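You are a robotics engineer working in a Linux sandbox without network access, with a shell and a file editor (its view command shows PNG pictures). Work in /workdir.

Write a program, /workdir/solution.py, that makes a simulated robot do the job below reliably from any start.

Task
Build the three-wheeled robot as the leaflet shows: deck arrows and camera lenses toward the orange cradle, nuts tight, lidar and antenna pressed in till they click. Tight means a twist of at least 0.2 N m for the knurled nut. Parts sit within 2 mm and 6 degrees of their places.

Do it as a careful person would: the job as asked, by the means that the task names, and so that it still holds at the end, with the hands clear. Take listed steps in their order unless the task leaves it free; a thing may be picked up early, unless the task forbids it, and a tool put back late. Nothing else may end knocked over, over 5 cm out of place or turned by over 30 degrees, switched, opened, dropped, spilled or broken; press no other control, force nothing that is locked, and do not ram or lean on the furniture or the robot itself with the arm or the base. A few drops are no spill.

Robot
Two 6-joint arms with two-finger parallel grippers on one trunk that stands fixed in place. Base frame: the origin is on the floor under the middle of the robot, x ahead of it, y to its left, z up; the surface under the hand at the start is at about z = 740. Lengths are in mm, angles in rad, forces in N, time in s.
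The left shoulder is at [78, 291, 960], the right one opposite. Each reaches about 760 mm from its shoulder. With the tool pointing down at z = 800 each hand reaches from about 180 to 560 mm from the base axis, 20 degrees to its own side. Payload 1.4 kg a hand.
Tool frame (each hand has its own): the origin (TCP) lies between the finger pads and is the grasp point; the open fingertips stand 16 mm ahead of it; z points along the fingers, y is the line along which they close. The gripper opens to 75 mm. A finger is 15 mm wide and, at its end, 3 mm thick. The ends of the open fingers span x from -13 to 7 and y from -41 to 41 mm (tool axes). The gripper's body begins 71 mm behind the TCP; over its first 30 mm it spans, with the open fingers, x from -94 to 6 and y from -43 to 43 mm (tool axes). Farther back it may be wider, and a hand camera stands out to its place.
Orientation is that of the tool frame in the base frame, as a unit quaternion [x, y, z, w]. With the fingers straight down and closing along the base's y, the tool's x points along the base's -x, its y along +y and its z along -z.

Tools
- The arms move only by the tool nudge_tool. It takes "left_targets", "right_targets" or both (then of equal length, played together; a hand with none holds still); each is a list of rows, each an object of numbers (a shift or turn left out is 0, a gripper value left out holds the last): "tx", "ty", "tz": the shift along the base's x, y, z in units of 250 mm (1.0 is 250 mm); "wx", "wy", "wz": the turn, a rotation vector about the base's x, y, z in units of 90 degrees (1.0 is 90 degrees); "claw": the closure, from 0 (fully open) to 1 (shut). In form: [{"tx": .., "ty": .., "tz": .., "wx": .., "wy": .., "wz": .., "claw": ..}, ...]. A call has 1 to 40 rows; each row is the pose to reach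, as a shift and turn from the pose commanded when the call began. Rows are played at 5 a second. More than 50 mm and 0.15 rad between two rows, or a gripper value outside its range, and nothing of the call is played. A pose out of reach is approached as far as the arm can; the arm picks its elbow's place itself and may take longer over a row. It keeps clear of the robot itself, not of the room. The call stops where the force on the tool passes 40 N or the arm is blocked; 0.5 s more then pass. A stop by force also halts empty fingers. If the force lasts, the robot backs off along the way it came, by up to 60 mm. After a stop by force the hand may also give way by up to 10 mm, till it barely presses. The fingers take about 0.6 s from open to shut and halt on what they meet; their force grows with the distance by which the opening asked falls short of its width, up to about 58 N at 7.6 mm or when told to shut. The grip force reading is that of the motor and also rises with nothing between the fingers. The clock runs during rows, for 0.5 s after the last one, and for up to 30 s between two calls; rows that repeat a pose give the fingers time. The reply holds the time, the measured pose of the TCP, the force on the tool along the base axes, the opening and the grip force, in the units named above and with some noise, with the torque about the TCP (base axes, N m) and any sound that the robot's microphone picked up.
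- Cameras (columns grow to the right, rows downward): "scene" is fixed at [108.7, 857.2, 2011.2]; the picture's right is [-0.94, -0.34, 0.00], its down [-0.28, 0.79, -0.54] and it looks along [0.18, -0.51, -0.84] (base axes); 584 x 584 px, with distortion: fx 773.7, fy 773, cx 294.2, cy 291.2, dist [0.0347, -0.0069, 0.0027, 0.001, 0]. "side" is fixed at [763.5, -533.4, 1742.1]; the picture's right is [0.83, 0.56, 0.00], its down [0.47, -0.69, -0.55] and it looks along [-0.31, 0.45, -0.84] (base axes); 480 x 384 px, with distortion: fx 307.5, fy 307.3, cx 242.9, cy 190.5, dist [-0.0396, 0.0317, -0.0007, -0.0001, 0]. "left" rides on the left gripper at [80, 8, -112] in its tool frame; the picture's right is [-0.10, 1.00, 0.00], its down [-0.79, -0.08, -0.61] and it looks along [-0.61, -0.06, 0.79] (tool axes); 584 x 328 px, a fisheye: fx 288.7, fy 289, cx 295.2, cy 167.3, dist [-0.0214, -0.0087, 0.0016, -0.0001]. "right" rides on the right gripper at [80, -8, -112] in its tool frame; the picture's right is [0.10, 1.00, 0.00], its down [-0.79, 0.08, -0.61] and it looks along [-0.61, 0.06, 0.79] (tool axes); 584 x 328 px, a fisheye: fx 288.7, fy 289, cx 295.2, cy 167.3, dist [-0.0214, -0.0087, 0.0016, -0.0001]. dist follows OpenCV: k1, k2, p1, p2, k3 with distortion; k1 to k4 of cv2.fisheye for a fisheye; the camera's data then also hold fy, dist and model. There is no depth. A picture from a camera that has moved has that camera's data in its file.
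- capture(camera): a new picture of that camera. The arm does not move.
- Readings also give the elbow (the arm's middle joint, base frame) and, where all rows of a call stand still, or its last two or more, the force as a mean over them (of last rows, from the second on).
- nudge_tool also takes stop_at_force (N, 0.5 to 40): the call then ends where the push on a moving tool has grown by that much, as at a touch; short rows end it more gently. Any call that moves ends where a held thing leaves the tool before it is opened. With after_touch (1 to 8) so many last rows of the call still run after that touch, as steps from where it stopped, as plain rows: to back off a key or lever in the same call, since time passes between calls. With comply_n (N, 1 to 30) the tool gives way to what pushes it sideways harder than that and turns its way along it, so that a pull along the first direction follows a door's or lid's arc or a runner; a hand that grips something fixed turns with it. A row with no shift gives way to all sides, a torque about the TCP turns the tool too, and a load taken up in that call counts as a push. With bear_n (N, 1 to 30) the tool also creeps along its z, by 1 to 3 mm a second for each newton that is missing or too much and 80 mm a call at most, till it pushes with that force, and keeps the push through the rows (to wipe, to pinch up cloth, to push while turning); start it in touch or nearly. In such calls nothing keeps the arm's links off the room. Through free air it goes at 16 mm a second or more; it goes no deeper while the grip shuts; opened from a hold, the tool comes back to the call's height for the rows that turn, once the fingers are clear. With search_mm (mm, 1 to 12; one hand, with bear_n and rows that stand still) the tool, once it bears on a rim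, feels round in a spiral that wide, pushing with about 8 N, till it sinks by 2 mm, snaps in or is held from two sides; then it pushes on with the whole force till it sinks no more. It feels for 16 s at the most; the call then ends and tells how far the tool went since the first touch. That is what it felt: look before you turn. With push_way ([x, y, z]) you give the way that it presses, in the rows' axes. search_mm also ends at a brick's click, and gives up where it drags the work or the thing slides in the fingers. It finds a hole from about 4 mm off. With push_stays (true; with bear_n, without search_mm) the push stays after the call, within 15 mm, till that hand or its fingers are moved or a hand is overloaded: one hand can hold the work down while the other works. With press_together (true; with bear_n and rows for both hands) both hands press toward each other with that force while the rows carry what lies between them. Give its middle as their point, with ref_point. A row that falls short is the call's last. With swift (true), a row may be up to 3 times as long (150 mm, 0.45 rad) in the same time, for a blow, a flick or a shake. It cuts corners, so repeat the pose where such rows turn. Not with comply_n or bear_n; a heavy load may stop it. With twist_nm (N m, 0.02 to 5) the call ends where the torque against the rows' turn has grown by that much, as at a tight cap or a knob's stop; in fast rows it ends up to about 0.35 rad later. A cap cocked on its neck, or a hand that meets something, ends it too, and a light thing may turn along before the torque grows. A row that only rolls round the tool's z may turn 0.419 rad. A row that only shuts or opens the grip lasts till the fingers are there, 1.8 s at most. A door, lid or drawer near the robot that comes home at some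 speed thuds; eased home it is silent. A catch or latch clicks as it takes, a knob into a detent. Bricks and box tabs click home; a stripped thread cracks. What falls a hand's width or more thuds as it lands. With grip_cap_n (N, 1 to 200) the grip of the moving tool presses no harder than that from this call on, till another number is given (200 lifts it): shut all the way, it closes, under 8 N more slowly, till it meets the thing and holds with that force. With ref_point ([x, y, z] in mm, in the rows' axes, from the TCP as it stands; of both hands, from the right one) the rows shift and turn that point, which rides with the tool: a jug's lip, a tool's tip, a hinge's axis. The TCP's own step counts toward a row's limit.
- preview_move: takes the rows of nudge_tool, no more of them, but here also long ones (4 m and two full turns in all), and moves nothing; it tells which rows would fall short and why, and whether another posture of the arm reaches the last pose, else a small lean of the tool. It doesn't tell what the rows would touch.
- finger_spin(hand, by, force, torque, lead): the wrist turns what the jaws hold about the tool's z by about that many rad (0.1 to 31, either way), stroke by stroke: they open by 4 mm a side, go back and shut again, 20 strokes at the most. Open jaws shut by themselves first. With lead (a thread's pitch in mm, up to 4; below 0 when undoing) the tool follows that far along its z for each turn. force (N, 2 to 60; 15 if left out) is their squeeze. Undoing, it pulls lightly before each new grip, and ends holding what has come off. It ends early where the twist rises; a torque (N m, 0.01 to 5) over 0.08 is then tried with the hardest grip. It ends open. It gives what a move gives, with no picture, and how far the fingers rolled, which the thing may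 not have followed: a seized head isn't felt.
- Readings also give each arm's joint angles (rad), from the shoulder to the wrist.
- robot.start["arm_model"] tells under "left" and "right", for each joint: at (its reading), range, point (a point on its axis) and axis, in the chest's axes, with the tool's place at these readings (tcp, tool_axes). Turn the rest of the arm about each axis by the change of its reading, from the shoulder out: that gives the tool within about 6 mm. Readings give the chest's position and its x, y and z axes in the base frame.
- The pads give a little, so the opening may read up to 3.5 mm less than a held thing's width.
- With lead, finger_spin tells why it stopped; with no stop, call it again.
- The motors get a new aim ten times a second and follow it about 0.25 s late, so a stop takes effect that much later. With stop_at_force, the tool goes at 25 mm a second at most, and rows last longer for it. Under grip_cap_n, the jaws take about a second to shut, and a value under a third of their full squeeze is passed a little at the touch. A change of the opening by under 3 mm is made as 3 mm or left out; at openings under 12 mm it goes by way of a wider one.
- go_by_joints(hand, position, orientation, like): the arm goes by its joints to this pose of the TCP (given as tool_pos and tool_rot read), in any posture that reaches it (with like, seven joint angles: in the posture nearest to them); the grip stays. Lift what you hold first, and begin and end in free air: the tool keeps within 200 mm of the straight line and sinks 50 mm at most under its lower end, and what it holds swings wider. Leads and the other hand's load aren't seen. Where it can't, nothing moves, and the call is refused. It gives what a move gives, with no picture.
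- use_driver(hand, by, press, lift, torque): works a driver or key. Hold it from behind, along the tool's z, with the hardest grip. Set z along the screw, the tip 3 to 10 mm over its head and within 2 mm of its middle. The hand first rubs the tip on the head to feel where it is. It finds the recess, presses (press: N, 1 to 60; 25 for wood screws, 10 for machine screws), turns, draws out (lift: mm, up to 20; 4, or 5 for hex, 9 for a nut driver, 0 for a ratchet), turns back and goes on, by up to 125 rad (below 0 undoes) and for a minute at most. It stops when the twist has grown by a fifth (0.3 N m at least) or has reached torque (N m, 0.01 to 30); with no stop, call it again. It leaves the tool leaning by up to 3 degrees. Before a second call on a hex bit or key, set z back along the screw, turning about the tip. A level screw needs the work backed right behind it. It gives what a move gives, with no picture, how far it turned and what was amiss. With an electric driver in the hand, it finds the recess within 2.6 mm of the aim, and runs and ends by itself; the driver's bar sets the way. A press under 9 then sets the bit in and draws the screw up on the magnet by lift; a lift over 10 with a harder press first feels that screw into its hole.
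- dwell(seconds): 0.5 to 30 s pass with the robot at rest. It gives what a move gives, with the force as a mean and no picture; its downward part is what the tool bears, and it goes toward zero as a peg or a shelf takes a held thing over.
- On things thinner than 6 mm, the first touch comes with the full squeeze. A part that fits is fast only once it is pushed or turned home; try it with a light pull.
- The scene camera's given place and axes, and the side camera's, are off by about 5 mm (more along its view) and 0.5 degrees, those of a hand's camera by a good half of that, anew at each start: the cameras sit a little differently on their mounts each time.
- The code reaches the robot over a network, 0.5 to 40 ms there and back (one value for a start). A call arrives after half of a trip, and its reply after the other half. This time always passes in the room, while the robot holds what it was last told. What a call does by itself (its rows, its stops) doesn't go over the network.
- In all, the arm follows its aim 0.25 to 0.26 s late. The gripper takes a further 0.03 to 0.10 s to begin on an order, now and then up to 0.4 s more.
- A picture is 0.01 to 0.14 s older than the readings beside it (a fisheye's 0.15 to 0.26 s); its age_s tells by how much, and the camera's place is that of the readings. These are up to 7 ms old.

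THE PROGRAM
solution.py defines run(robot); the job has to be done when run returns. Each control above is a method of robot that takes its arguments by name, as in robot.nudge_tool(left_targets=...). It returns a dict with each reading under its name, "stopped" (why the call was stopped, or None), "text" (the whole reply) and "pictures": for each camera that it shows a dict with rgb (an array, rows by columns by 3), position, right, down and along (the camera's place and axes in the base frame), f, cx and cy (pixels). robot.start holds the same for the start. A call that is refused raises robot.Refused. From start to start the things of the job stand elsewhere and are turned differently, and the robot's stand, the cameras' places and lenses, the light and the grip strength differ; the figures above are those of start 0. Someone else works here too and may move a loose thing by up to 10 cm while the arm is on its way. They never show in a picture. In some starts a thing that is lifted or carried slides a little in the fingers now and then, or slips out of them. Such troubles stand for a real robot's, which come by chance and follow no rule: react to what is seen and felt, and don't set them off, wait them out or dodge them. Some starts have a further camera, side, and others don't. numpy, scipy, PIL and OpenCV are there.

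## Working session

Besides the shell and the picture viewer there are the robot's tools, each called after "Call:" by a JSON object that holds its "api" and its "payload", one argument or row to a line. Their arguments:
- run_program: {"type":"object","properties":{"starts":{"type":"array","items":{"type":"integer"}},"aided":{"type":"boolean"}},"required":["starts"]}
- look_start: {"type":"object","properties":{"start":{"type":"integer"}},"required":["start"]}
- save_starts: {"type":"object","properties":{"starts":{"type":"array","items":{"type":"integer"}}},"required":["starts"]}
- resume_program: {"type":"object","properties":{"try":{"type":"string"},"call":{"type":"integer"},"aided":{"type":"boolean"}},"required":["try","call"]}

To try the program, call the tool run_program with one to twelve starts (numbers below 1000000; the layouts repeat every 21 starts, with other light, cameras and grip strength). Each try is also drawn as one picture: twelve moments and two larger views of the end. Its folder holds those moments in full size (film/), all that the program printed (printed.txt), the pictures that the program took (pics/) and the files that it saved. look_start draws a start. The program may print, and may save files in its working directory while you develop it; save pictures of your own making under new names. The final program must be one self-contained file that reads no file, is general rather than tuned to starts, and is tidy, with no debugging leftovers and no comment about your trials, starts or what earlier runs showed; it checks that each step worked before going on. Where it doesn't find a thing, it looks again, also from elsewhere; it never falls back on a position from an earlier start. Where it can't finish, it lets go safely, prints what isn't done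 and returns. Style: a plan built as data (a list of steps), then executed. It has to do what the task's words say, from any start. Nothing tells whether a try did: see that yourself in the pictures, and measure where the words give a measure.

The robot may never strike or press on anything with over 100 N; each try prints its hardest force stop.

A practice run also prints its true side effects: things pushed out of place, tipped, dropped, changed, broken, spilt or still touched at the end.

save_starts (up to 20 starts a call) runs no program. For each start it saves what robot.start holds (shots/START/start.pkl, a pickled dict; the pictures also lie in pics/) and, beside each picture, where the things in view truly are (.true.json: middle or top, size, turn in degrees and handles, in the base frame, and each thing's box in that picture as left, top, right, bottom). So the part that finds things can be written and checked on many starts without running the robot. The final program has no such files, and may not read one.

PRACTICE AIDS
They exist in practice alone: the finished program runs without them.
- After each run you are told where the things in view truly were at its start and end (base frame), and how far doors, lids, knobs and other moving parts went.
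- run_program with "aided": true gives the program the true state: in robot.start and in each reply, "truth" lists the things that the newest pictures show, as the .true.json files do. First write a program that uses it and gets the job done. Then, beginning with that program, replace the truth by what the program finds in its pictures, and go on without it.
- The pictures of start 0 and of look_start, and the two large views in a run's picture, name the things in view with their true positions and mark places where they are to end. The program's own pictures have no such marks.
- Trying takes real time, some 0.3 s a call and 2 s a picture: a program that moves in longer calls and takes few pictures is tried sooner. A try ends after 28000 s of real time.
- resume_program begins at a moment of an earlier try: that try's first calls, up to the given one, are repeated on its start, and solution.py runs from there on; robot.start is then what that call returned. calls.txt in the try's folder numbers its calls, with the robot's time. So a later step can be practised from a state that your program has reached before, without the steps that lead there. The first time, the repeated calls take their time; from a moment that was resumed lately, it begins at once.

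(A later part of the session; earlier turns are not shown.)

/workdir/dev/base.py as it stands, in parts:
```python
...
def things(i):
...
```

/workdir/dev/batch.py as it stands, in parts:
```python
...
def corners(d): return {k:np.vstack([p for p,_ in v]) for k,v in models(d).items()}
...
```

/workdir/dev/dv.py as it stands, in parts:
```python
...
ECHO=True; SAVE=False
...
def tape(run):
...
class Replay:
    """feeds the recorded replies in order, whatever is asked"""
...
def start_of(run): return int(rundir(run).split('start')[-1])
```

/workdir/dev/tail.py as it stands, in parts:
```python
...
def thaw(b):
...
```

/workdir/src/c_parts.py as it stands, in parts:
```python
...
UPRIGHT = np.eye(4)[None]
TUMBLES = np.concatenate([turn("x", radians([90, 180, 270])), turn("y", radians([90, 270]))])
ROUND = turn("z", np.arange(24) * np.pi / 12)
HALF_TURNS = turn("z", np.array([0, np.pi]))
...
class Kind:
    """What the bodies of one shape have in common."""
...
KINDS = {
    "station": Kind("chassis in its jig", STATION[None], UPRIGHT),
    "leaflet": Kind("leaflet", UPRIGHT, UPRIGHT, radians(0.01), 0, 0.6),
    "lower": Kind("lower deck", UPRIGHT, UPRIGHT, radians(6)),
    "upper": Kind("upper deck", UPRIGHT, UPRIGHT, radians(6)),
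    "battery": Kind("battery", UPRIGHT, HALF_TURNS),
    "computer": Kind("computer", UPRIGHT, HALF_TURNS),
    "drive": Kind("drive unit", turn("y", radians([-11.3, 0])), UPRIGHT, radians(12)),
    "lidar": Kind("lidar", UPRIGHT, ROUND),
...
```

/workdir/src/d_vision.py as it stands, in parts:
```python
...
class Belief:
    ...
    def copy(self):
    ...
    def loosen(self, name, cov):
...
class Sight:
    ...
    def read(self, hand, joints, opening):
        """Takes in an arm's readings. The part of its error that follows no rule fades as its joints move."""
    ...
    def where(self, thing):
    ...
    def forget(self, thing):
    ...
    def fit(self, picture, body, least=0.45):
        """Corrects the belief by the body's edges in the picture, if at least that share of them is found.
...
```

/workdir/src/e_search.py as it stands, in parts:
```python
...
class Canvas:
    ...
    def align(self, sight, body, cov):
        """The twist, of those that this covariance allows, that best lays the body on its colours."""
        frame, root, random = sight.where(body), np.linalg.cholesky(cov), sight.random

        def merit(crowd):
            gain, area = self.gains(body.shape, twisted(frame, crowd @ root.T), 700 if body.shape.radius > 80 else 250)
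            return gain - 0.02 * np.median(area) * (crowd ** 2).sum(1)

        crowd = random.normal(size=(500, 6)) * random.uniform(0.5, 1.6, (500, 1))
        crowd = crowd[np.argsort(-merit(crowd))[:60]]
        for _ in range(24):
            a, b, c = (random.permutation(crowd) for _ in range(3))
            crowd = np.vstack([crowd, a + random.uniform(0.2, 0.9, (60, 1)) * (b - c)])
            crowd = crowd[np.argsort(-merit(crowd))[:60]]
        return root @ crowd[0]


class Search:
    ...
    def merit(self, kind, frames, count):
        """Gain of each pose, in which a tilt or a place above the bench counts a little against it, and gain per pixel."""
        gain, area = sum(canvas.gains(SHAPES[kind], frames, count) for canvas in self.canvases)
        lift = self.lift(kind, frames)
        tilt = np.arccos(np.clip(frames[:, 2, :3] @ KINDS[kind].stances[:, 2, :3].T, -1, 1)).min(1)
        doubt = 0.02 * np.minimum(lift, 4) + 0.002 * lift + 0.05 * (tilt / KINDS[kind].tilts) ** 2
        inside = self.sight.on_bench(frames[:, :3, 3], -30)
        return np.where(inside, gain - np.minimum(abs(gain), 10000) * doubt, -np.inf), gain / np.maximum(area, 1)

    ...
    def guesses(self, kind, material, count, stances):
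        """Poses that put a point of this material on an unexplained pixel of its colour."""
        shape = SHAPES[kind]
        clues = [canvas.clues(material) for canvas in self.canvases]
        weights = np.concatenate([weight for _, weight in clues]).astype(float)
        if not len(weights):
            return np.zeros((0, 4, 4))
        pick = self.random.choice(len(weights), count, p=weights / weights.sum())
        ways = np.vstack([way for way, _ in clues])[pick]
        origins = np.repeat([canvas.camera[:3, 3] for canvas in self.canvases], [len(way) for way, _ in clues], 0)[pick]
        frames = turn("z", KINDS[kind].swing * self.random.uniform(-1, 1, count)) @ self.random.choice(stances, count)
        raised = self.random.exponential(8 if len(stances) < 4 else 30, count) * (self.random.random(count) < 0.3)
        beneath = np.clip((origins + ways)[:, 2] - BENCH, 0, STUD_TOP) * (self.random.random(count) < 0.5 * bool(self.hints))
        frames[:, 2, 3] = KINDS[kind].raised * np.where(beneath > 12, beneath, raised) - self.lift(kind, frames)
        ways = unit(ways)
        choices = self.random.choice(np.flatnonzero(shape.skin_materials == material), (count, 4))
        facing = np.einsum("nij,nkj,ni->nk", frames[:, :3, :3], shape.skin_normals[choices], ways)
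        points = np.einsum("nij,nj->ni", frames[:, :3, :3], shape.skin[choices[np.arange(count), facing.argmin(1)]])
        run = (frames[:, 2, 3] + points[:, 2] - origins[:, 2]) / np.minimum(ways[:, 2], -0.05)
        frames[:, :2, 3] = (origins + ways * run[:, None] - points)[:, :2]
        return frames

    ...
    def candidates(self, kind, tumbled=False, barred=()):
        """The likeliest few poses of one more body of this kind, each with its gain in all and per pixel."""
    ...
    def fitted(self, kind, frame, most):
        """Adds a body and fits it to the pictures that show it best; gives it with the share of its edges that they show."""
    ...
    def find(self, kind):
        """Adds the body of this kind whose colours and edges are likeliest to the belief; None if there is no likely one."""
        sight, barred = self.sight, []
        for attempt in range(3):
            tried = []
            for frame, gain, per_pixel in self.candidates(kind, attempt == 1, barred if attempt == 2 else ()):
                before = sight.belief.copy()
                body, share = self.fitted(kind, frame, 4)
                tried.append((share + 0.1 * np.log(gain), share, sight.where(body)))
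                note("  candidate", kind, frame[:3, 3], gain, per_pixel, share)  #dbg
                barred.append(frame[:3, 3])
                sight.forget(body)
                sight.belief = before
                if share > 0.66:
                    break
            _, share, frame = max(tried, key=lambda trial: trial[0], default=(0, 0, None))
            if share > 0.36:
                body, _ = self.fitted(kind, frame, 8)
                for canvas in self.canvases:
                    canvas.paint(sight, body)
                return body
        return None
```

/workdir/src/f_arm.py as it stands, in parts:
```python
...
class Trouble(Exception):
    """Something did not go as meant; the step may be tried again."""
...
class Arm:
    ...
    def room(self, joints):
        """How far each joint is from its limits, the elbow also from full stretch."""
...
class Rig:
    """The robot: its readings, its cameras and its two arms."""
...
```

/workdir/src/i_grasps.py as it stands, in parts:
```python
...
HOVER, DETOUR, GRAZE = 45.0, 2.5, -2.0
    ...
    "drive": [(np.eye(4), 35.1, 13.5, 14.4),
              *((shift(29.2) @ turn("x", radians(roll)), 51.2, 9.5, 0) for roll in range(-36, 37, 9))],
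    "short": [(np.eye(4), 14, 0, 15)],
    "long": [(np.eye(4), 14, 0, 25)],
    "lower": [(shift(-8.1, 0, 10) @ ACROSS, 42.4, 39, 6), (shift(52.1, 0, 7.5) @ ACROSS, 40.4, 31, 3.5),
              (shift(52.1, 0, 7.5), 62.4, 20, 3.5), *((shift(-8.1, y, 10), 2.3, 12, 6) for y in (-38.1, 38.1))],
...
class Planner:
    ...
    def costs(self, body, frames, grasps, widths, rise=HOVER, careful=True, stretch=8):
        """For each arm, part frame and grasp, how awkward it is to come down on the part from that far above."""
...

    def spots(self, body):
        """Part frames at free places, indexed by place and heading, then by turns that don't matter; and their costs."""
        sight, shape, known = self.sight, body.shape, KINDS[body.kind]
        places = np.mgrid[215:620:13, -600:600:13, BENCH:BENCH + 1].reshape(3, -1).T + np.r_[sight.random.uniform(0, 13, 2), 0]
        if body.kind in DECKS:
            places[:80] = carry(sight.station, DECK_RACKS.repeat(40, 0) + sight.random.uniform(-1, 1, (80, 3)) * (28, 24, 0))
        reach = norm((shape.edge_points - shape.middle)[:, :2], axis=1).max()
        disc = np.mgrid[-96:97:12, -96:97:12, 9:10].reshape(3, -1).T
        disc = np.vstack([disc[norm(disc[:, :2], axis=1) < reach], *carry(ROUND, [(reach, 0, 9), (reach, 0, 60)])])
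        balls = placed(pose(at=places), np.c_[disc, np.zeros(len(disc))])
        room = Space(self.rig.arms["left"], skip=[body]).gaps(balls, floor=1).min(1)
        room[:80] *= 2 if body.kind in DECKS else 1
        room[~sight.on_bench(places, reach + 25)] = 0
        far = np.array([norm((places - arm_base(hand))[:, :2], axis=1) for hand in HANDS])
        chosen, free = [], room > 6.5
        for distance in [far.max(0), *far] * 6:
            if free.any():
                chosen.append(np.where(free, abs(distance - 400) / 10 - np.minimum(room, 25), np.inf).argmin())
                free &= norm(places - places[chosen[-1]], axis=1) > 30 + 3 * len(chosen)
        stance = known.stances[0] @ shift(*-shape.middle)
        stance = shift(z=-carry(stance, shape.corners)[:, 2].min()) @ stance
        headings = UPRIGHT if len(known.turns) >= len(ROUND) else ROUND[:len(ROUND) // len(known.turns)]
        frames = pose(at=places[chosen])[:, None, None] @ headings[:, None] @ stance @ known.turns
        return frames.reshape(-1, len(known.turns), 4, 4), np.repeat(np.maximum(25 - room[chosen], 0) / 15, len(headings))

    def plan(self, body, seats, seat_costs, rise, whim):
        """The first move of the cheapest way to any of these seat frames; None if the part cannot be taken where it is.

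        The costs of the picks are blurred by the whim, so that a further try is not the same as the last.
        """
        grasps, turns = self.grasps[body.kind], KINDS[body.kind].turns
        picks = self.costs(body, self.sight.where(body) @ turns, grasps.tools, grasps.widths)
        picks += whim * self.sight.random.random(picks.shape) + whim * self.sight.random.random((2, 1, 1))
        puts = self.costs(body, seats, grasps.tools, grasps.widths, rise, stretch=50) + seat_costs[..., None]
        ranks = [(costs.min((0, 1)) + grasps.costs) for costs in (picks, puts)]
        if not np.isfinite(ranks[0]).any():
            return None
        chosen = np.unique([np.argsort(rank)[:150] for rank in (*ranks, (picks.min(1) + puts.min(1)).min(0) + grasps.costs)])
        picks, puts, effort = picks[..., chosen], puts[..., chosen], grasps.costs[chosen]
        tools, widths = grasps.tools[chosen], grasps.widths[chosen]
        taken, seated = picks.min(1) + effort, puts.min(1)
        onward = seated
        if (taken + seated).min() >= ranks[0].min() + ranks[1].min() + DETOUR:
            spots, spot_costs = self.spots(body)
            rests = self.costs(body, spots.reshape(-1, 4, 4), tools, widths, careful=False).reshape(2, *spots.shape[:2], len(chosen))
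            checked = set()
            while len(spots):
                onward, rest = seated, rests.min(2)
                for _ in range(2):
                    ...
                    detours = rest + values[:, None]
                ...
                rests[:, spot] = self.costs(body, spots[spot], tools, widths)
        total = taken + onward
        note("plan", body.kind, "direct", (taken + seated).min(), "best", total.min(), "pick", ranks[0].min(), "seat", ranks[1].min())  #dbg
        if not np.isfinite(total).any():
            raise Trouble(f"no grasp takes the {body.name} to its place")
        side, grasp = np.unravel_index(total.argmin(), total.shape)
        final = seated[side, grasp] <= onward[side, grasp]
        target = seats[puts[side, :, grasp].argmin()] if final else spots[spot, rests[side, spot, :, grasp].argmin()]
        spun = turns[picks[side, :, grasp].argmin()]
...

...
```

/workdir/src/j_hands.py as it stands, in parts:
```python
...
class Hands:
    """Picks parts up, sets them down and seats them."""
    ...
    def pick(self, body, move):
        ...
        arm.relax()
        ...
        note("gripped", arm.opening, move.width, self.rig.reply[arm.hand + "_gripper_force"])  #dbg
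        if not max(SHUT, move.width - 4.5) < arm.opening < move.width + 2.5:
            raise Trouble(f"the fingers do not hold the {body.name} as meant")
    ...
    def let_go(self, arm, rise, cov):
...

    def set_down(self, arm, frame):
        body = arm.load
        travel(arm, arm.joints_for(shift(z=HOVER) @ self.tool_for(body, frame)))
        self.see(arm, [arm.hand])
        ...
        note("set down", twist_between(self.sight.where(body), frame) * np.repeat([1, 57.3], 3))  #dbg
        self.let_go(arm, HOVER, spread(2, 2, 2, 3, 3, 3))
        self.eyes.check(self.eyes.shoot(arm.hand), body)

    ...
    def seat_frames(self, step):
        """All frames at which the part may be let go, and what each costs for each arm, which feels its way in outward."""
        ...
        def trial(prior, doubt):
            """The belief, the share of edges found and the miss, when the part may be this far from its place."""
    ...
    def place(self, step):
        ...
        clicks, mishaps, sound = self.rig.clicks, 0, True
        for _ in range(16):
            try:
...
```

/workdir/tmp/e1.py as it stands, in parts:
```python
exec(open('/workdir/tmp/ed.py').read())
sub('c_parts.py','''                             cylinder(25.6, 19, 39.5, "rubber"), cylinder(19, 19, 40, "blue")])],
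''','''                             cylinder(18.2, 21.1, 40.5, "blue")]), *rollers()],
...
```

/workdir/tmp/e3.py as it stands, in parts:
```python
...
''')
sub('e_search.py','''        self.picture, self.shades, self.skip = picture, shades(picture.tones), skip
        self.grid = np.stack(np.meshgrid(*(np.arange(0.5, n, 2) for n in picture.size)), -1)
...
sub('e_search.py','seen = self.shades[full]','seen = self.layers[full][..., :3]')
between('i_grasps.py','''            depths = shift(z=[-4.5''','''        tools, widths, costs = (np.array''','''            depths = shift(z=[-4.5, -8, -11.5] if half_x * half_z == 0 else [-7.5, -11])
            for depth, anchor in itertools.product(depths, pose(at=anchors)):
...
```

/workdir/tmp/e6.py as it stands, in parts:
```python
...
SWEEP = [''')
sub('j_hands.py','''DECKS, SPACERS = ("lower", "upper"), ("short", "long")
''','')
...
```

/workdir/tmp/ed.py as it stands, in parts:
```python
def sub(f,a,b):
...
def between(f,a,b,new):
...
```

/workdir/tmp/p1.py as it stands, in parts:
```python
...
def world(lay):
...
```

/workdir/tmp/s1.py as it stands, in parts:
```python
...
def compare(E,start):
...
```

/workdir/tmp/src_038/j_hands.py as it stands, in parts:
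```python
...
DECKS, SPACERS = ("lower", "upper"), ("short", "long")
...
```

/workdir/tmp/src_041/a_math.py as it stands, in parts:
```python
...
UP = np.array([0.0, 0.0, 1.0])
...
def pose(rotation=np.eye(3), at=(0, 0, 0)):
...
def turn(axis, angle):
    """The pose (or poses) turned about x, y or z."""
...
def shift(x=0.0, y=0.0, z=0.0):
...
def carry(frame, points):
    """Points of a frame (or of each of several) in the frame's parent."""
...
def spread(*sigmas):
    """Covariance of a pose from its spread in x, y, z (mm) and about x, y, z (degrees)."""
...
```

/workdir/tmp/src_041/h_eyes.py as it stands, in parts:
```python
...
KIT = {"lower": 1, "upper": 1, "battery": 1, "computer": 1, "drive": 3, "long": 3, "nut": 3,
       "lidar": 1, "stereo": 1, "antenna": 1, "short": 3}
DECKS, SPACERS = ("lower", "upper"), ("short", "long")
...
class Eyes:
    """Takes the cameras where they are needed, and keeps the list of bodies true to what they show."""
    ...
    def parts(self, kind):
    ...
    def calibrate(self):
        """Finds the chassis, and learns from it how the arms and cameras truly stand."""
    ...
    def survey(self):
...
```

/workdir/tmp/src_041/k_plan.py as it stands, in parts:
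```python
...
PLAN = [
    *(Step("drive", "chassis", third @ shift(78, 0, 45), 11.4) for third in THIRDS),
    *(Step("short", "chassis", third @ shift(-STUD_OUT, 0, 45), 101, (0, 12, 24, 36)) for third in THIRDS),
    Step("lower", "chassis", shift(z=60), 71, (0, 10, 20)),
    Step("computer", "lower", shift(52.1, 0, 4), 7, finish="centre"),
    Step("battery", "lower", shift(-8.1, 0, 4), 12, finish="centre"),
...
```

```bash
cd /workdir; grep -h "found antenna" runs/041_*/notes.txt runs/040_*/notes.txt 2>/dev/null | sed 's/  */ /g' | cut -c1-80 | head -24; grep -h "plan antenna" runs/041_*/notes.txt runs/039_*/notes.txt | cut -c1-100; cat > tmp/d7.py <<'E'
exec(open('/workdir/dev/dv.py').read()); ECHO=False
def note(*a): pass
for f in sorted(glob.glob('/workdir/tmp/drv/*_down.bin')):
    S,p,b=thaw(open(f,'rb').read()); pr=S.belief; F=S.where(b); res=[]; t=time.time()
    for k in range(4):
        S.belief=pr.copy()
        roll=np.r_[23*np.cross(F[:3,0],UP),F[:3,0]]*radians(14)
        S.belief.loosen(b,np.outer(roll,roll))
        s=S.fit(p,b,0) or 0; H=S.where(b)
        res.append(f'{s:.2f}/{np.degrees(np.arctan2(H[2,1],H[2,2])):.0f}')
    print(f[-22:-4],res,f'{time.time()-t:.1f}s')
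E
python tmp/d7.py
```

```text
[60 220s] found antenna [ 623.92 -358.27 754.01]
[62 188s] found antenna [ 564.93 -464.13 753.59]
[62 220s] found antenna [ 614.11 -512.84 753. ]
[61 242s] found antenna [ 563.29 -356.88 753.72]
[60 226s] found antenna [ 667.07 -363.2 752.56]
[60 199s] found antenna [ 622.04 -310.93 751.88]
[61 222s] found antenna [ 470.79 -358.86 752.83]
[60 219s] found antenna [ 607.27 -311.03 752.69]
[61 220s] found antenna [ 516.69 -311.95 753.73]
[60 220s] found antenna [ 508.76 -315.9 753.51]
[61 244s] found antenna [ 663.85 -361.39 752.62]
[61 202s] found antenna [ 625.89 -356.42 754.09]
[62 222s] found antenna [ 566.2 -464.01 753.27]
[61 228s] found antenna [ 560.84 -362.44 753.4 ]
[61 232s] found antenna [ 606.34 -518. 753.31]
[61 213s] found antenna [ 561.9 -360.42 753.06]
[60 245s] found antenna [ 669.8 -361.21 752.36]
[59 235s] found antenna [ 470.15 -359.7 753.24]
[60 230s] found antenna [ 517.6 -310.79 752.87]
[62 244s] found antenna [ 563.69 -458.3 752.6 ]
[60 230s] found antenna [ 509.86 -312.35 753.14]
[60 222s] found antenna [ 663.12 -357.37 753.31]
[1019 2888s] plan antenna direct 0.66 best 0.66 pick 0.40 seat 0.46
[1000 2843s] plan antenna direct 0.62 best 0.62 pick 0.33 seat 0.46
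[973 2819s] plan antenna direct 0.47 best 0.47 pick 0.33 seat 0.41
_211_0119_set_down ['0.65/-0', '0.65/-0', '0.65/-0', '0.65/-0'] 1.6s
_217_0131_set_down ['0.76/15', '0.76/15', '0.77/15', '0.77/15'] 1.4s
_218_0155_set_down ['0.75/11', '0.75/11', '0.75/11', '0.75/11'] 1.8s
_218_0178_set_down ['0.75/21', '0.75/21', '0.75/21', '0.75/21'] 1.2s
_220_0083_set_down ['0.69/11', '0.69/11', '0.68/11', '0.68/11'] 1.4s
_220_0157_set_down ['0.70/15', '0.70/15', '0.70/15', '0.70/15'] 1.6s
_220_0337_set_down ['0.18/-1', '0.15/-6', '0.15/-6', '0.16/-9'] 1.5s
_220_0375_set_down ['0.71/22', '0.71/21', '0.71/21', '0.71/21'] 1.3s
_220_0520_set_down ['0.41/5', '0.40/2', '0.36/5', '0.36/6'] 1.6s
_222_0084_set_down ['0.73/2', '0.71/2', '0.73/2', '0.72/2'] 1.4s
_222_0143_set_down ['0.69/14', '0.69/14', '0.69/14', '0.69/14'] 1.7s
_222_0206_set_down ['0.65/0', '0.65/0', '0.64/1', '0.65/0'] 1.6s
_225_0082_set_down ['0.72/-14', '0.72/-14', '0.71/-14', '0.72/-14'] 1.4s
_225_0138_set_down ['0.66/-20', '0.62/-20', '0.64/-20', '0.63/-20'] 1.6s
_227_0115_set_down ['0.76/17', '0.72/17', '0.75/17', '0.70/17'] 1.7s
```

```bash
cd /workdir; cat > tmp/t1.py <<'E'
exec(open('/workdir/dev/dv.py').read()); ECHO=False
for l in range(21):
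    try: print(l,[(round(t['tilt']),round(t['centre'][2])) for t in things(l) if t['name']=='drive unit'],end='; ')
    except Exception as e: print(l,'-',end='; ')
E
python tmp/t1.py; cat tmp/s1.py; cat dev/m_survey.py; cat tmp/p1.py
```

```text
0 [(11, 761), (11, 761), (12, 770)]; 1 [(12, 761), (12, 761), (11, 761)]; 2 [(16, 761), (0, 771), (0, 771)]; 3 [(12, 761), (0, 771), (13, 761)]; 4 [(12, 761), (11, 767), (20, 761)]; 5 [(23, 761), (9, 770), (0, 771)]; 6 [(18, 761), (0, 771), (0, 771)]; 7 [(11, 761), (0, 771), (0, 771)]; 8 [(14, 761), (20, 761), (11, 761)]; 9 [(22, 761), (20, 761), (11, 761)]; 10 [(0, 771), (11, 761), (11, 761)]; 11 [(0, 771), (12, 761), (12, 761)]; 12 [(0, 771), (12, 761), (12, 761)]; 13 [(0, 771), (0, 771), (17, 761)]; 14 [(17, 761), (11, 761), (0, 771)]; 15 [(0, 771), (11, 761), (12, 761)]; 16 [(12, 761), (14, 761), (11, 761)]; 17 [(0, 771), (0, 771), (0, 771)]; 18 [(17, 761), (0, 771), (0, 771)]; 19 [(16, 761), (0, 771), (0, 771)]; 20 [(24, 761), (0, 771), (21, 761)]; # compare surveyed states with the truth of their layout
exec(open('/workdir/dev/dv.py').read()); ECHO=False
def compare(E,start):
    S=E.sight; out=[]; errs=[]
    for t in things(start%21):
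        k,P=truthpose(t); bs=E.parts(k)
        if not bs: out.append(f'{k} MISSING'); continue
        b=min(bs,key=lambda b:norm((S.where(b)-P)[:3,3])); F=S.where(b); d=(F-P)[:3,3]
        tr=KINDS[k].turns if k!='stereo' else HALF_TURNS
        a=np.degrees(min(norm(twist_between(F,P@T)[3:]) for T in tr)) if len(tr)<len(ROUND) else np.degrees(np.arccos(min(1,abs(F[:3,2]@P[:3,2]))))
        errs.append((k,d,a))
    m=np.median([d for _,d,_ in errs],0)
    out+=[f'{k}{(d-m).round().astype(int).tolist()}/{a:.0f}' for k,d,a in errs if norm(d-m)>6 or a>8]
    for k in ('lidar','antenna','nut'):
        for b in E.parts(k):
            F=S.where(b)
            if k!='nut' or min(norm((F-truthpose(t)[1])[:3,3]) for t in things(start%21) if t['name']=='knurled nut')>20: out.append(f'{k[:3]}@{F[:3,3].round().astype(int).tolist()}{np.degrees(np.arccos(F[2,2])):.0f}')
    return f'{start} med {m.round(1)} '+' '.join(out)
if __name__=='__main__':
  for d in sorted(glob.glob(f'/workdir/runs/{sys.argv[1]}*')):
    r=d.split('/')[-1].replace('start','')
    st=sorted(int(f.split('_')[-1][:-4]) for f in glob.glob(d+'/state_*.bin'))
    if not st: continue
    E=state(r,st[0]); print(compare(E,start_of(r)))
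    print('     ',' | '.join(f"{np.degrees(E.sight.belief.values[h,'zero']).round(1)} {(E.sight.belief.values[h,'base'][:3,3]-arm_base(h)).round()} {E.sight.longer(h):.0f}" for h in HANDS))
def dev_main(robot):
    hands = Hands(Eyes(Rig(robot)))
    hands.eyes.calibrate()
    hands.eyes.survey()
    checkpoint(hands.eyes, "surveyed")
    print("missing", hands.eyes.missing())
exec(open('/workdir/dev/dv.py').read()); ECHO=False
class R: pass
def world(lay):
    r=R(); r.start=load(lay); rig=Rig(r); S=rig.sight; rig.floor=BENCH; z=spread(*[.01]*6)
    for h in HANDS: S.belief.values[h,'base']=pose(at=arm_base(h))
    c=centre(lay); c=(round((c[0]-25)/50)*50+25,round((c[1]-30)/50)*50+30)
    S.station=shift(*c,BENCH); C=S.station@STATION; eyes=Eyes(rig); eyes.chassis=S.add('chassis',C,z); S.add('jig',C,z); S.add('racks',S.station,z); S.add('leaflet',shift(c[0]+215,c[1],BENCH),z)
    for k,T in map(truthpose,things(lay)): S.add(k,T,z)
    S.add('antenna',S.station@shift(90,-391,14),z); S.add('lidar',shift(400,-680,BENCH),z); S.add('nut',shift(300,-680,BENCH),z)
    return eyes,C
if __name__=='__main__':
  H=None
  for lay in map(int,sys.argv[1:]):
    eyes,C=world(lay); rig=eyes.rig; S=rig.sight; t=time.time()
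    if H is None: H=Hands(eyes)
    H.eyes,H.rig,H.sight=eyes,rig,S; P=H.planner; P.rig,P.sight=rig,S; out=[]; t=time.time()
    for step in PLAN:
        kind=step.kind; bodies=[b for b in eyes.parts(kind) if not b.seated]
        if not bodies: out.append(kind[:3]+':none'); S.add(kind,H.seat_frame(step),spread(*[.01]*6)).seated=True; continue
        body=H.candidates(step)[0]; s=''
        for hop in range(5):
            _NOTES.clear()
            try: m=P.plan(body,*H.seat_frames(step),step.entry+14,0)
            except Trouble: s+='NOWAY'+_NOTES[-1].split('pick')[1].replace(' ','_'); break
            if m is None:
                p=S.where(body); h=P.haul(body,0)
                if h: s+=f'drag{h[0].hand[0]}({h[3][0]:.0f},{h[3][1]:.0f})'; S.belief.values[body]=pose(at=h[3]*(1,1,0))@p; continue
                s+=f'NOPICK({p[0,3]:.0f},{p[1,3]:.0f},y{np.degrees(np.arctan2(p[1,0],p[0,0])):.0f})'; break
            s+=m.arm.hand[0].upper(); S.belief.values[body]=m.target
            if m.final: s+=f'{m.cost:.0f}'; break
        if step.finish=='screw':
            S.belief.values[body]=H.seat_frame(step)
            try: st=P.stroke(body,H.seat_frame(step)); s+=f's{np.degrees(st[2]):.0f}l{st[3]:.1f}'
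            except Trouble: s+='NOSTROKE'
        out.append(kind[:2]+':'+s); S.belief.values[body]=H.seat_frame(step); body.seated=True
    print(lay,C[:2,3],f'{time.time()-t:.0f}s',' '.join(out),flush=True)
```

```bash
cd /workdir; cat > tmp/e2.py <<'E'
exec(open('/workdir/tmp/ed.py').read())
sub('c_parts.py','''    "drive": Kind("drive unit", turn("y", radians([-11.3, 0])), UPRIGHT, radians(12)),''',
'''    "drive": Kind("drive unit", turn("y", radians([-11.3, -11.3, -11.3, 0])) @ turn("x", radians([0, -16, 16, 0])), UPRIGHT, radians(9)),''')
sub('c_parts.py','''TUMBLES = np.concatenate([turn("x", radians([90, 180, 270])), turn("y", radians([90, 270]))])
''','''SIDES = np.concatenate([turn(axis, radians([90, 270])) for axis in "xy"])
TUMBLES = np.concatenate([SIDES, turn("x", [np.pi])])
''')
sub('e_search.py','''        tilt = np.arccos(np.clip(frames[:, 2, :3] @ KINDS[kind].stances[:, 2, :3].T, -1, 1)).min(1)
''','''        tilt = np.arccos(np.clip(frames[:, 2, :3] @ np.concatenate([KINDS[kind].stances, TUMBLES])[:, 2, :3].T, -1, 1)).min(1)
''')
sub('e_search.py','8 if len(stances) < 4 else 30','8 if len(stances) < len(TUMBLES) else 30')
between('e_search.py','''        sight, barred = self.sight, []
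''','''                body, _ = self.fitted(kind, frame, 8)''','''        sight, barred, tried = self.sight, [], []
        for attempt in range(3):
            tumbled = attempt == 1
            for frame, gain, per_pixel in self.candidates(kind, tumbled, barred if attempt == 2 else ()):
                before = sight.belief.copy()
                body, share = self.fitted(kind, frame, 4)
                tried.append((share + 0.1 * np.log(gain) - 0.06 * tumbled, share, sight.where(body)))
                note("  candidate", kind, frame[:3, 3], frame[2, :3], gain, per_pixel, share)  #dbg
                barred.append(frame[:3, 3])
                sight.forget(body)
                sight.belief = before
                if share > 0.66 and not self.hints:
                    break
            _, share, frame = max(tried, key=lambda trial: trial[0], default=(0, 0, None))
            if share > 0.36 and (attempt or not self.hints):
''')
sub('i_grasps.py','''              *((shift(29.2) @ turn("x", radians(roll)), 51.2, 9.5, 0) for roll in range(-36, 37, 9))],
    "short": [(np.eye(4), 14, 0, 15)],
    "long": [(np.eye(4), 14, 0, 25)],
''','''              *((shift(30.8) @ turn("x", radians(roll)), 54, 9.5, 0) for roll in range(-45, 46, 9))],
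    "short": [(np.eye(4), 14, 0, 15), (SIDES[0], 30, 5, 5)],
    "long": [(np.eye(4), 14, 0, 25), (SIDES[0], 50, 5, 5)],
''')
sub('i_grasps.py','''    def spots(self, body):
        """Part frames at free places, indexed by place and heading, then by turns that don't matter; and their costs."""
        sight, shape, known = self.sight, body.shape, KINDS[body.kind]
''','''    def stances(self, body):
        """The ways to put the part on the bench: upright, and also on its nearest side if it is not upright now."""
        known, frame = KINDS[body.kind], self.sight.where(body)
        stances = ROUND[:max(len(ROUND) // len(known.turns), 1)] @ known.stances[0]
        if body.kind not in DECKS and (frame @ known.turns)[:, 2, 2].max() < 0.7:
            heights = np.ptp(SIDES[:, 2, :3] @ body.shape.corners.T, axis=1)
            stances = np.concatenate([stances, ROUND[::3] @ SIDES[(SIDES[:, 2, :3] @ frame[2, :3] - heights / 100).argmax()]])
        stances = stances @ shift(*-body.shape.middle)
        return shift(z=-carry(stances, body.shape.corners)[..., 2].min(1)) @ stances

    def spots(self, body):
        """Part frames at free places, indexed by place and stance, then by turns that don't matter; and their costs."""
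        sight, shape, turns, stances = self.sight, body.shape, KINDS[body.kind].turns, self.stances(body)
''')
sub('i_grasps.py','''        reach = norm((shape.edge_points - shape.middle)[:, :2], axis=1).max()
''','''        reach = norm(carry(stances, shape.edge_points)[..., :2], axis=2).max()
''')
between('i_grasps.py','''        stance = known.stances[0] @ shift''','''    def plan(''','''        frames = pose(at=places[chosen])[:, None, None] @ stances[:, None] @ turns
        return frames.reshape(-1, len(turns), 4, 4), np.repeat(np.maximum(25 - room[chosen], 0) / 15, len(stances))

''')
sub('i_grasps.py','''seat frames; None if the part cannot be taken where it is.''','''seat frames; None if there is no way from where it is.''')
between('i_grasps.py','''            rests = self.costs(body, spots.reshape''','''        total = taken + onward''','''            rests, checked = np.zeros((2, len(spots), len(chosen))), {}
            for spot, frames in enumerate(spots):
                rests[:, spot] = self.costs(body, frames, tools, widths, careful=False).min(1)
            while len(spots):
                onward = seated
                for _ in range(2):
                    values = (rests + (onward + effort)[:, None]).min((0, 2)) + spot_costs + DETOUR
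                    detours = rests + values[:, None]
                    onward = np.minimum(seated, detours.min(1))
                side, grasp = np.unravel_index((taken + onward).argmin(), taken.shape)
                spot = detours[side, :, grasp].argmin()
                if spot in checked or seated[side, grasp] <= onward[side, grasp]:
                    break
                checked[spot] = self.costs(body, spots[spot], tools, widths)
                rests[:, spot] = checked[spot].min(1)
''')
sub('i_grasps.py','''            raise Trouble(f"no grasp takes the {body.name} to its place")
''','''            return None
''')
sub('i_grasps.py','''spots[spot, rests[side, spot, :, grasp].argmin()]''','''spots[spot, checked[spot][side, :, grasp].argmin()]''')
sub('j_hands.py','move.width + 2.5:','move.width + 3.5:')
sub('j_hands.py','for _ in range(16):','for _ in range(24):')
sub('j_hands.py','''        self.let_go(arm, HOVER, spread(2, 2, 2, 3, 3, 3))
''','''        rolling = np.r_[23 * np.cross(frame[:3, 0], UP), frame[:3, 0]] * radians(14) * (body.kind == "drive")
        self.let_go(arm, HOVER, spread(2, 2, 2, 3, 3, 3) + np.outer(rolling, rolling))
''')
sub('j_hands.py','''    def set_down(self, arm, frame):
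''','''    def set_down(self, arm, frame):
        """Puts the part on the bench and sees where it stays; a drive unit may roll a little on its wheel."""
''')
E
python tmp/e2.py; grep -n "def turn" -A8 src/a_math.py; sed -i 's/st=P.stroke(body,H.seat_frame(step)); s+=f.s{np.degrees(st\[2\]):.0f}l{st\[3\]:.1f}./st=P.stroke(body,H.seat_frame(step),0); s+=f"s{np.degrees(st.span):.0f}l{st.lowest:.1f}"/' tmp/p1.py; (python tmp/p1.py 4 10 20 > tmp/pa.txt 2>&1 & python tmp/p1.py 12 17 9 > tmp/pb.txt 2>&1; wait); cat tmp/pa.txt tmp/pb.txt
```

```text
36:def turn(axis, angle):
37-    """The pose (or poses) turned about x, y or z."""
38-    angle = np.asarray(angle, float)
39-    i, j = {"x": (1, 2), "y": (2, 0), "z": (0, 1)}[axis]
40-    out = np.tile(np.eye(4), angle.shape + (1, 1))
41-    out[..., i, i] = out[..., j, j] = np.cos(angle)
42-    out[..., j, i], out[..., i, j] = np.sin(angle), -np.sin(angle)
43-    return out
44-
Traceback (most recent call last):
  File "/workdir/tmp/p1.py", line 14, in <module>
    eyes,C=world(lay); rig=eyes.rig; S=rig.sight; t=time.time()
           ~~~~~^^^^^
  File "/workdir/tmp/p1.py", line 4, in world
    r=R(); r.start=load(lay); rig=Rig(r); S=rig.sight; rig.floor=BENCH; z=spread(*[.01]*6)
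                                  ~~~^^^
  File "/workdir/src/f_arm.py", line 226, in __init__
    self.troubles = Trouble, robot.Refused, ValueError, LookupError
                             ^^^^^^^^^^^^^
AttributeError: 'R' object has no attribute 'Refused'
Traceback (most recent call last):
  File "/workdir/tmp/p1.py", line 14, in <module>
    eyes,C=world(lay); rig=eyes.rig; S=rig.sight; t=time.time()
           ~~~~~^^^^^
  File "/workdir/tmp/p1.py", line 4, in world
    r=R(); r.start=load(lay); rig=Rig(r); S=rig.sight; rig.floor=BENCH; z=spread(*[.01]*6)
                                  ~~~^^^
  File "/workdir/src/f_arm.py", line 226, in __init__
    self.troubles = Trouble, robot.Refused, ValueError, LookupError
                             ^^^^^^^^^^^^^
AttributeError: 'R' object has no attribute 'Refused'
```

```bash
cd /workdir; sed -i 's/^class R: pass/class R: Refused=KeyError/' tmp/p1.py; (python tmp/p1.py 4 10 20 > tmp/pa.txt 2>&1 & python tmp/p1.py 12 17 9 > tmp/pb.txt 2>&1; wait); cat tmp/pa.txt tmp/pb.txt
```

```text
Still running in the background as job /tmp/bash_jobs.1000/cb439841815a (pid 18846).
```

```bash
cd /workdir; cat tmp/pa.txt tmp/pb.txt; top -bn1 | head -12; env | grep -i "thread\|omp"; head -30 src/a_math.py
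```

```text
4 [475. -70.] 292s dr:L1 dr:RR1 dr:L4 sh:R1 sh:R1 sh:R1 lo:L3 co:L4 ba:L2 lo:R1 lo:R0 lo:R3 up:R2 nu:R3s135l1.9 nu:R2s165l3.5 nu:R2s210l3.5 an:R1 li:R1 st:R1
10 [525.  80.] 229s dr:LL1 dr:LR5 dr:L6 sh:L1 sh:R1 sh:R1 lo:LL3 co:L4 ba:dragl(-80,9)LL2 lo:L1 lo:L0 lo:R21 up:R4 nu:L3s105l-0.6 nu:L2s210l3.5 nu:R3s135l3.5 an:R1 li:R1 st:R1
20 [575.  30.] 173s dr:R1 dr:LR7 dr:L7 sh:L1 sh:R1 sh:R1 lo:L8 co:LL3 ba:LL7 lo:L1 lo:L1 lo:R1 up:R4 nu:R6s45l-0.6 nu:R3s135l3.5 nu:R3s120l3.5 an:R1 li:R1 st:R1
12 [375.  30.] 398s dr:LL1 dr:R4 dr:L1 sh:L1 sh:R1 sh:R5 lo:L4 co:L2 ba:L2 lo:R0 lo:R0 lo:R0 up:R2 nu:R2s210l-0.8 nu:L2s210l3.5 nu:R2s210l3.5 an:R0 li:R1 st:R2
17 [425.  80.] 306s dr:L1 dr:LR3 dr:L1 sh:R1 sh:R1 sh:R1 lo:L1 co:L2 ba:L5 lo:L0 lo:L0 lo:R3 up:R2 nu:R3s165l-0.5 nu:R3s210l3.5 nu:R2s210l3.5 an:R1 li:R1 st:R1
9 [575.  30.] 30s dr:L1 dr:RR6 dr:L6 sh:L1 sh:R1 sh:R1 lo:LL8 co:dragl(-71,-38)LL3 ba:L7 lo:L1 lo:L1 lo:R1 up:R4 nu:L27s45l-0.6 nu:L3s135l3.5 nu:R3s120l3.5 an:R1 li:R1 st:R2
top - 03:12:33 up 1 day,  9:32,  0 users,  load average: 0.05, 1.49, 1.76
Tasks: 80 total, 1 running, 79 sleep, 0 d-sleep, 0 stopped, 0 zombie
%Cpu(s):  0.0 us,  0.0 sy,  0.0 ni, 95.2 id,  2.4 wa,  0.0 hi,  0.0 si,  2.4 st 
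MiB Mem :   3984.7 total,   3671.7 free,    346.4 used,    181.2 buff/cache     
MiB Swap:      0.0 total,      0.0 free,      0.0 used.   3638.4 avail Mem 

  PID USER      PR  NI    VIRT    RES    SHR S  %CPU  %MEM     TIME+ COMMAND
    1 root      10 -10   68936  16280  10116 S   0.0   0.4   5:00.76 process_a+
    2 root      20   0       0      0      0 S   0.0   0.0   0:00.01 kthreadd
    3 root      20   0       0      0      0 S   0.0   0.0   0:00.00 pool_work+
    4 root       0 -20       0      0      0 I   0.0   0.0   0:00.00 kworker/R+
    5 root       0 -20       0      0      0 I   0.0   0.0   0:00.00 kworker/R+
"""Builds the three-wheeled robot of the leaflet with two soft arms.

Every part has a model of convex solids. Fitting these models to the edges in the pictures tells where
the parts are and, in the same filter, how far the arms truly are from their readings. A planner picks
hand and grasp so that both the pick and the seat can be reached, by way of the bench where need be.
PLAN lists the leaflet's steps; each is checked by eye and by feel before the next one begins.
Lengths are in mm, angles in rad unless a name or a call says degrees.
"""
import itertools
from contextlib import suppress
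from dataclasses import dataclass

import cv2
import numpy as np
from numpy import radians
from numpy.lib.stride_tricks import sliding_window_view
from numpy.linalg import norm
from scipy.spatial import ConvexHull
from scipy.spatial.distance import cdist
from scipy.spatial.transform import Rotation

BENCH = 740.0
UP = np.array([0.0, 0.0, 1.0])
HANDS = ("left", "right")


# ---------------------------------------------------------------- poses

def pose(rotation=np.eye(3), at=(0, 0, 0)):
    rotation, at = np.asarray(rotation, float), np.asarray(at, float)
```

```bash
cd /workdir; cat > tmp/p2.py <<'E'
exec(open('/workdir/tmp/p1.py').read().split("if __name__")[0])
import cProfile,pstats
eyes,C=world(12); H=Hands(eyes); S=eyes.sight; P=H.planner
print({k:len(g.tools) for k,g in P.grasps.items()})
b=[b for b in eyes.parts('long') if abs(S.where(b)[2,2])<.5][0]
pr=cProfile.Profile(); pr.enable(); m=P.plan(b,*H.seat_frames(PLAN[9]),81,0); pr.disable(); print(_NOTES)
pstats.Stats(pr).sort_stats('cumtime').print_stats(12)
E
python tmp/p2.py | cut -c1-150
```

```text
{'drive': 2461, 'short': 538, 'long': 826, 'lower': 387, 'upper': 902, 'nut': 221, 'battery': 1301, 'computer': 1036, 'stereo': 2072, 'lidar': 444, 'aTraceback (most recent call last):
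  File "/workdir/tmp/p2.py", line 5, in <module>
    b=[b for b in eyes.parts('long') if abs(S.where(b)[2,2])<.5][0]
      ~~~~~~~~~~~~~~~~~~~~~~~~~~~~~~~~~~~~~~~~~~~~~~~~~~~~~~~~~~^^^
IndexError: list index out of range
```

```bash
cd /workdir; sed -i "s/eyes.parts('long') if/eyes.parts('short') if/; s/PLAN\[9\]),81/PLAN[3]),115/" tmp/p2.py; python tmp/p2.py | cut -c1-150
```

```text
{'drive': 2461, 'short': 538, 'long': 826, 'lower': 387, 'upper': 902, 'nut': 221, 'battery': 1301, 'computer': 1036, 'stereo': 2072, 'lidar': 444, 'a
['[0 4s] plan short direct 4.75 best 4.75 pick 2.42 seat 0.61']
         445339 function calls in 2.579 seconds

   Ordered by: cumulative time
   List reduced from 196 to 12 due to restriction <12>

   ncalls  tottime  percall  cumtime  percall filename:lineno(function)
        1    0.001    0.001    2.579    2.579 /workdir/src/i_grasps.py:144(plan)
        2    0.036    0.018    2.577    1.289 /workdir/src/i_grasps.py:90(costs)
      218    0.004    0.000    2.398    0.011 /workdir/src/g_space.py:51(clearance)
      218    0.293    0.001    1.994    0.009 /workdir/src/g_space.py:26(gaps)
     1408    1.082    0.001    1.331    0.001 /workdir/src/b_shapes.py:118(distance)
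      218    0.012    0.000    0.320    0.001 /workdir/src/f_arm.py:105(balls)
     5014    0.172    0.000    0.234    0.000 /workdir/src/g_space.py:34(within)
    27075    0.225    0.000    0.225    0.000 {method 'reduce' of 'numpy.ufunc' objects}
     2590    0.184    0.000    0.204    0.000 /workdir/src/a_math.py:55(carry)
      654    0.071    0.000    0.189    0.000 /workdir/src/a_math.py:107(arm_frames)
      872    0.063    0.000    0.162    0.000 /workdir/src/c_parts.py:179(placed)
    14442    0.006    0.000    0.153    0.000 {method 'max' of 'numpy.ndarray' objects}
```

```bash
cd /workdir; tail -qn1 runs/041_*/printed.txt; python -c "import threadpoolctl" ; echo 'export OPENBLAS_NUM_THREADS=1' > tmp/env.sh; export OPENBLAS_NUM_THREADS=1; (python tmp/p1.py 4 > tmp/pa.txt 2>&1 & python tmp/p1.py 12 > tmp/pb.txt 2>&1; wait); cat tmp/pa.txt tmp/pb.txt; sed -i '1i import os; os.environ["OPENBLAS_NUM_THREADS"]="1"' dev/dv.py
```

```text
calls 1066 pics 212 real 2776s in calls 2478s
calls 743 pics 158 real 1917s in calls 1661s
calls 1163 pics 229 real 3224s in calls 2915s
calls 1151 pics 224 real 3187s in calls 2860s
calls 1138 pics 214 real 2923s in calls 2633s
calls 937 pics 244 real 1644s in calls 1295s
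calls 1107 pics 229 real 3171s in calls 2813s
calls 585 pics 132 real 1332s in calls 1043s
calls 883 pics 179 real 2399s in calls 2111s
calls 857 pics 191 real 1736s in calls 1428s
calls 1401 pics 300 real 3224s in calls 2861s
4 [475. -70.] 34s dr:L1 dr:RR1 dr:L4 sh:R1 sh:R1 sh:R1 lo:L3 co:L4 ba:L2 lo:R1 lo:R0 lo:R3 up:R2 nu:R3s135l1.9 nu:R2s165l3.5 nu:R2s210l3.5 an:R1 li:R1 st:R1
12 [375.  30.] 48s dr:LL1 dr:R4 dr:L1 sh:L1 sh:R1 sh:R5 lo:L4 co:L2 ba:L2 lo:R0 lo:R0 lo:R0 up:R2 nu:R2s210l-0.8 nu:L2s210l3.5 nu:R2s210l3.5 an:R0 li:R1 st:R2Traceback (most recent call last):
  File "<string>", line 1, in <module>
    import threadpoolctl
ModuleNotFoundError: No module named 'threadpoolctl'
```

```bash
cd /workdir; cat > tmp/s2.py <<'E'
"""s2.py hints runs: replays calibrate+survey with the present sources"""
exec(open('/workdir/tmp/s1.py').read().split("if __name__")[0])
for run in sys.argv[2:]:
    t=time.time(); L=tape(run)[:70]; R=Replay(L,0); E=Eyes(Rig(R)); _NOTES.clear()
    try:
        E.calibrate(); E.hints={'x':1} if int(sys.argv[1]) else {}; E.survey()
    except (Replay.End,AssertionError) as e: print('END',repr(e)[:80])
    print(compare(E,start_of(run)),f'{time.time()-t:.0f}s')
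    print('    ',[(b.kind,E.sight.where(b)[2,:3].round(2).tolist()) for b in E.sight.bodies if b.kind in KIT and b.kind not in SPACERS and (E.sight.where(b)[2,2]<.9)], 'drive rolls',[round(np.degrees(np.arctan2(*E.sight.where(b)[2,1:3]))) for b in E.parts('drive')],flush=True)
    open(f'/workdir/tmp/s2_{run}.txt','w').write('\n'.join(_NOTES))
E
(python tmp/s2.py 1 041_211 041_214 041_217 041_218 041_219 > tmp/pa.txt 2>&1 & python tmp/s2.py 1 041_220 041_222 041_227 041_229 041_230 > tmp/pb.txt 2>&1; wait); cat tmp/pa.txt tmp/pb.txt
```

```text
211 med [ 9.1  1.3 -0.7] lid@[770, -401, 739]1 ant@[624, -358, 754]1 nut@[542, -456, 738]2 65s
     [] drive rolls [1, 1, -2]
214 med [ 2.2 -3.7 -0.3] drive[0, 1, -1]/16 drive[1, 0, 0]/16 lid@[309, -577, 740]1 ant@[566, -464, 753]0 nut@[747, -382, 739]2 63s
     [] drive rolls [-16, -2, 10]
217 med [-0.2 -2.2 -0.3] long[-1, -1, 0]/9 lid@[323, -482, 741]1 ant@[614, -513, 753]0 nut@[650, -224, 740]1 62s
     [] drive rolls [-1, 1, 0]
218 med [-3.3  1.8 -0.2] drive[-5, 0, 0]/16 lid@[317, -462, 740]1 ant@[563, -357, 754]0 nut@[612, -76, 739]2 53s
     [] drive rolls [8, 1, -16]
219 med [ 4.  -2.6  0. ] drive[0, 0, 1]/20 drive[0, 1, 1]/16 lower[0, 0, 4]/180 lid@[647, -464, 739]1 ant@[667, -363, 753]1 nut@[429, -452, 739]2 54s
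     [('lower', [-0.01, -0.0, -1.0])] drive rolls [20, 16, -1]
220 med [ 7.2  0.2 -1.1] lid@[334, -113, 740]14 ant@[622, -311, 752]0 nut@[659, -378, 738]2 67s
     [] drive rolls [-1, 1, 1]
222 med [ 5.4  1.7 -0.7] computer[-2, 1, 18]/178 lid@[355, -429, 738]0 ant@[471, -358, 753]0 nut@[585, -339, 738]3 67s
     [('computer', [-0.03, -0.01, -1.0])] drive rolls [-1, -1, -2]
227 med [ 2.3 -1.1 -0.6] computer[0, 0, 17]/179 lid@[340, -402, 740]1 ant@[516, -312, 754]0 nut@[535, -440, 739]2 52s
     [('computer', [-0.02, 0.02, -1.0])] drive rolls [0, 0, -1]
229 med [-6.9 -5.4 -0.5] drive[0, 0, -1]/11 drive[0, 0, 0]/180 computer[0, 0, 16]/178 lid@[231, -358, 740]14 ant@[508, -316, 754]0 nut@[317, -455, 739]2 52s
     [('computer', [0.03, 0.02, -1.0]), ('drive', [0.0, 0.01, -1.0])] drive rolls [11, 0, 180]
END End()
230 med [-0.7  0.3 -1. ] drive[-1, 2, 2]/21 drive[0, 1, 1]/17 computer[1, 1, 18]/176 ant@[665, -361, 749]0 nut@[380, -20, 740]0 53s
     [('computer', [-0.08, -0.01, -1.0])] drive rolls [17, -1, 21]
```

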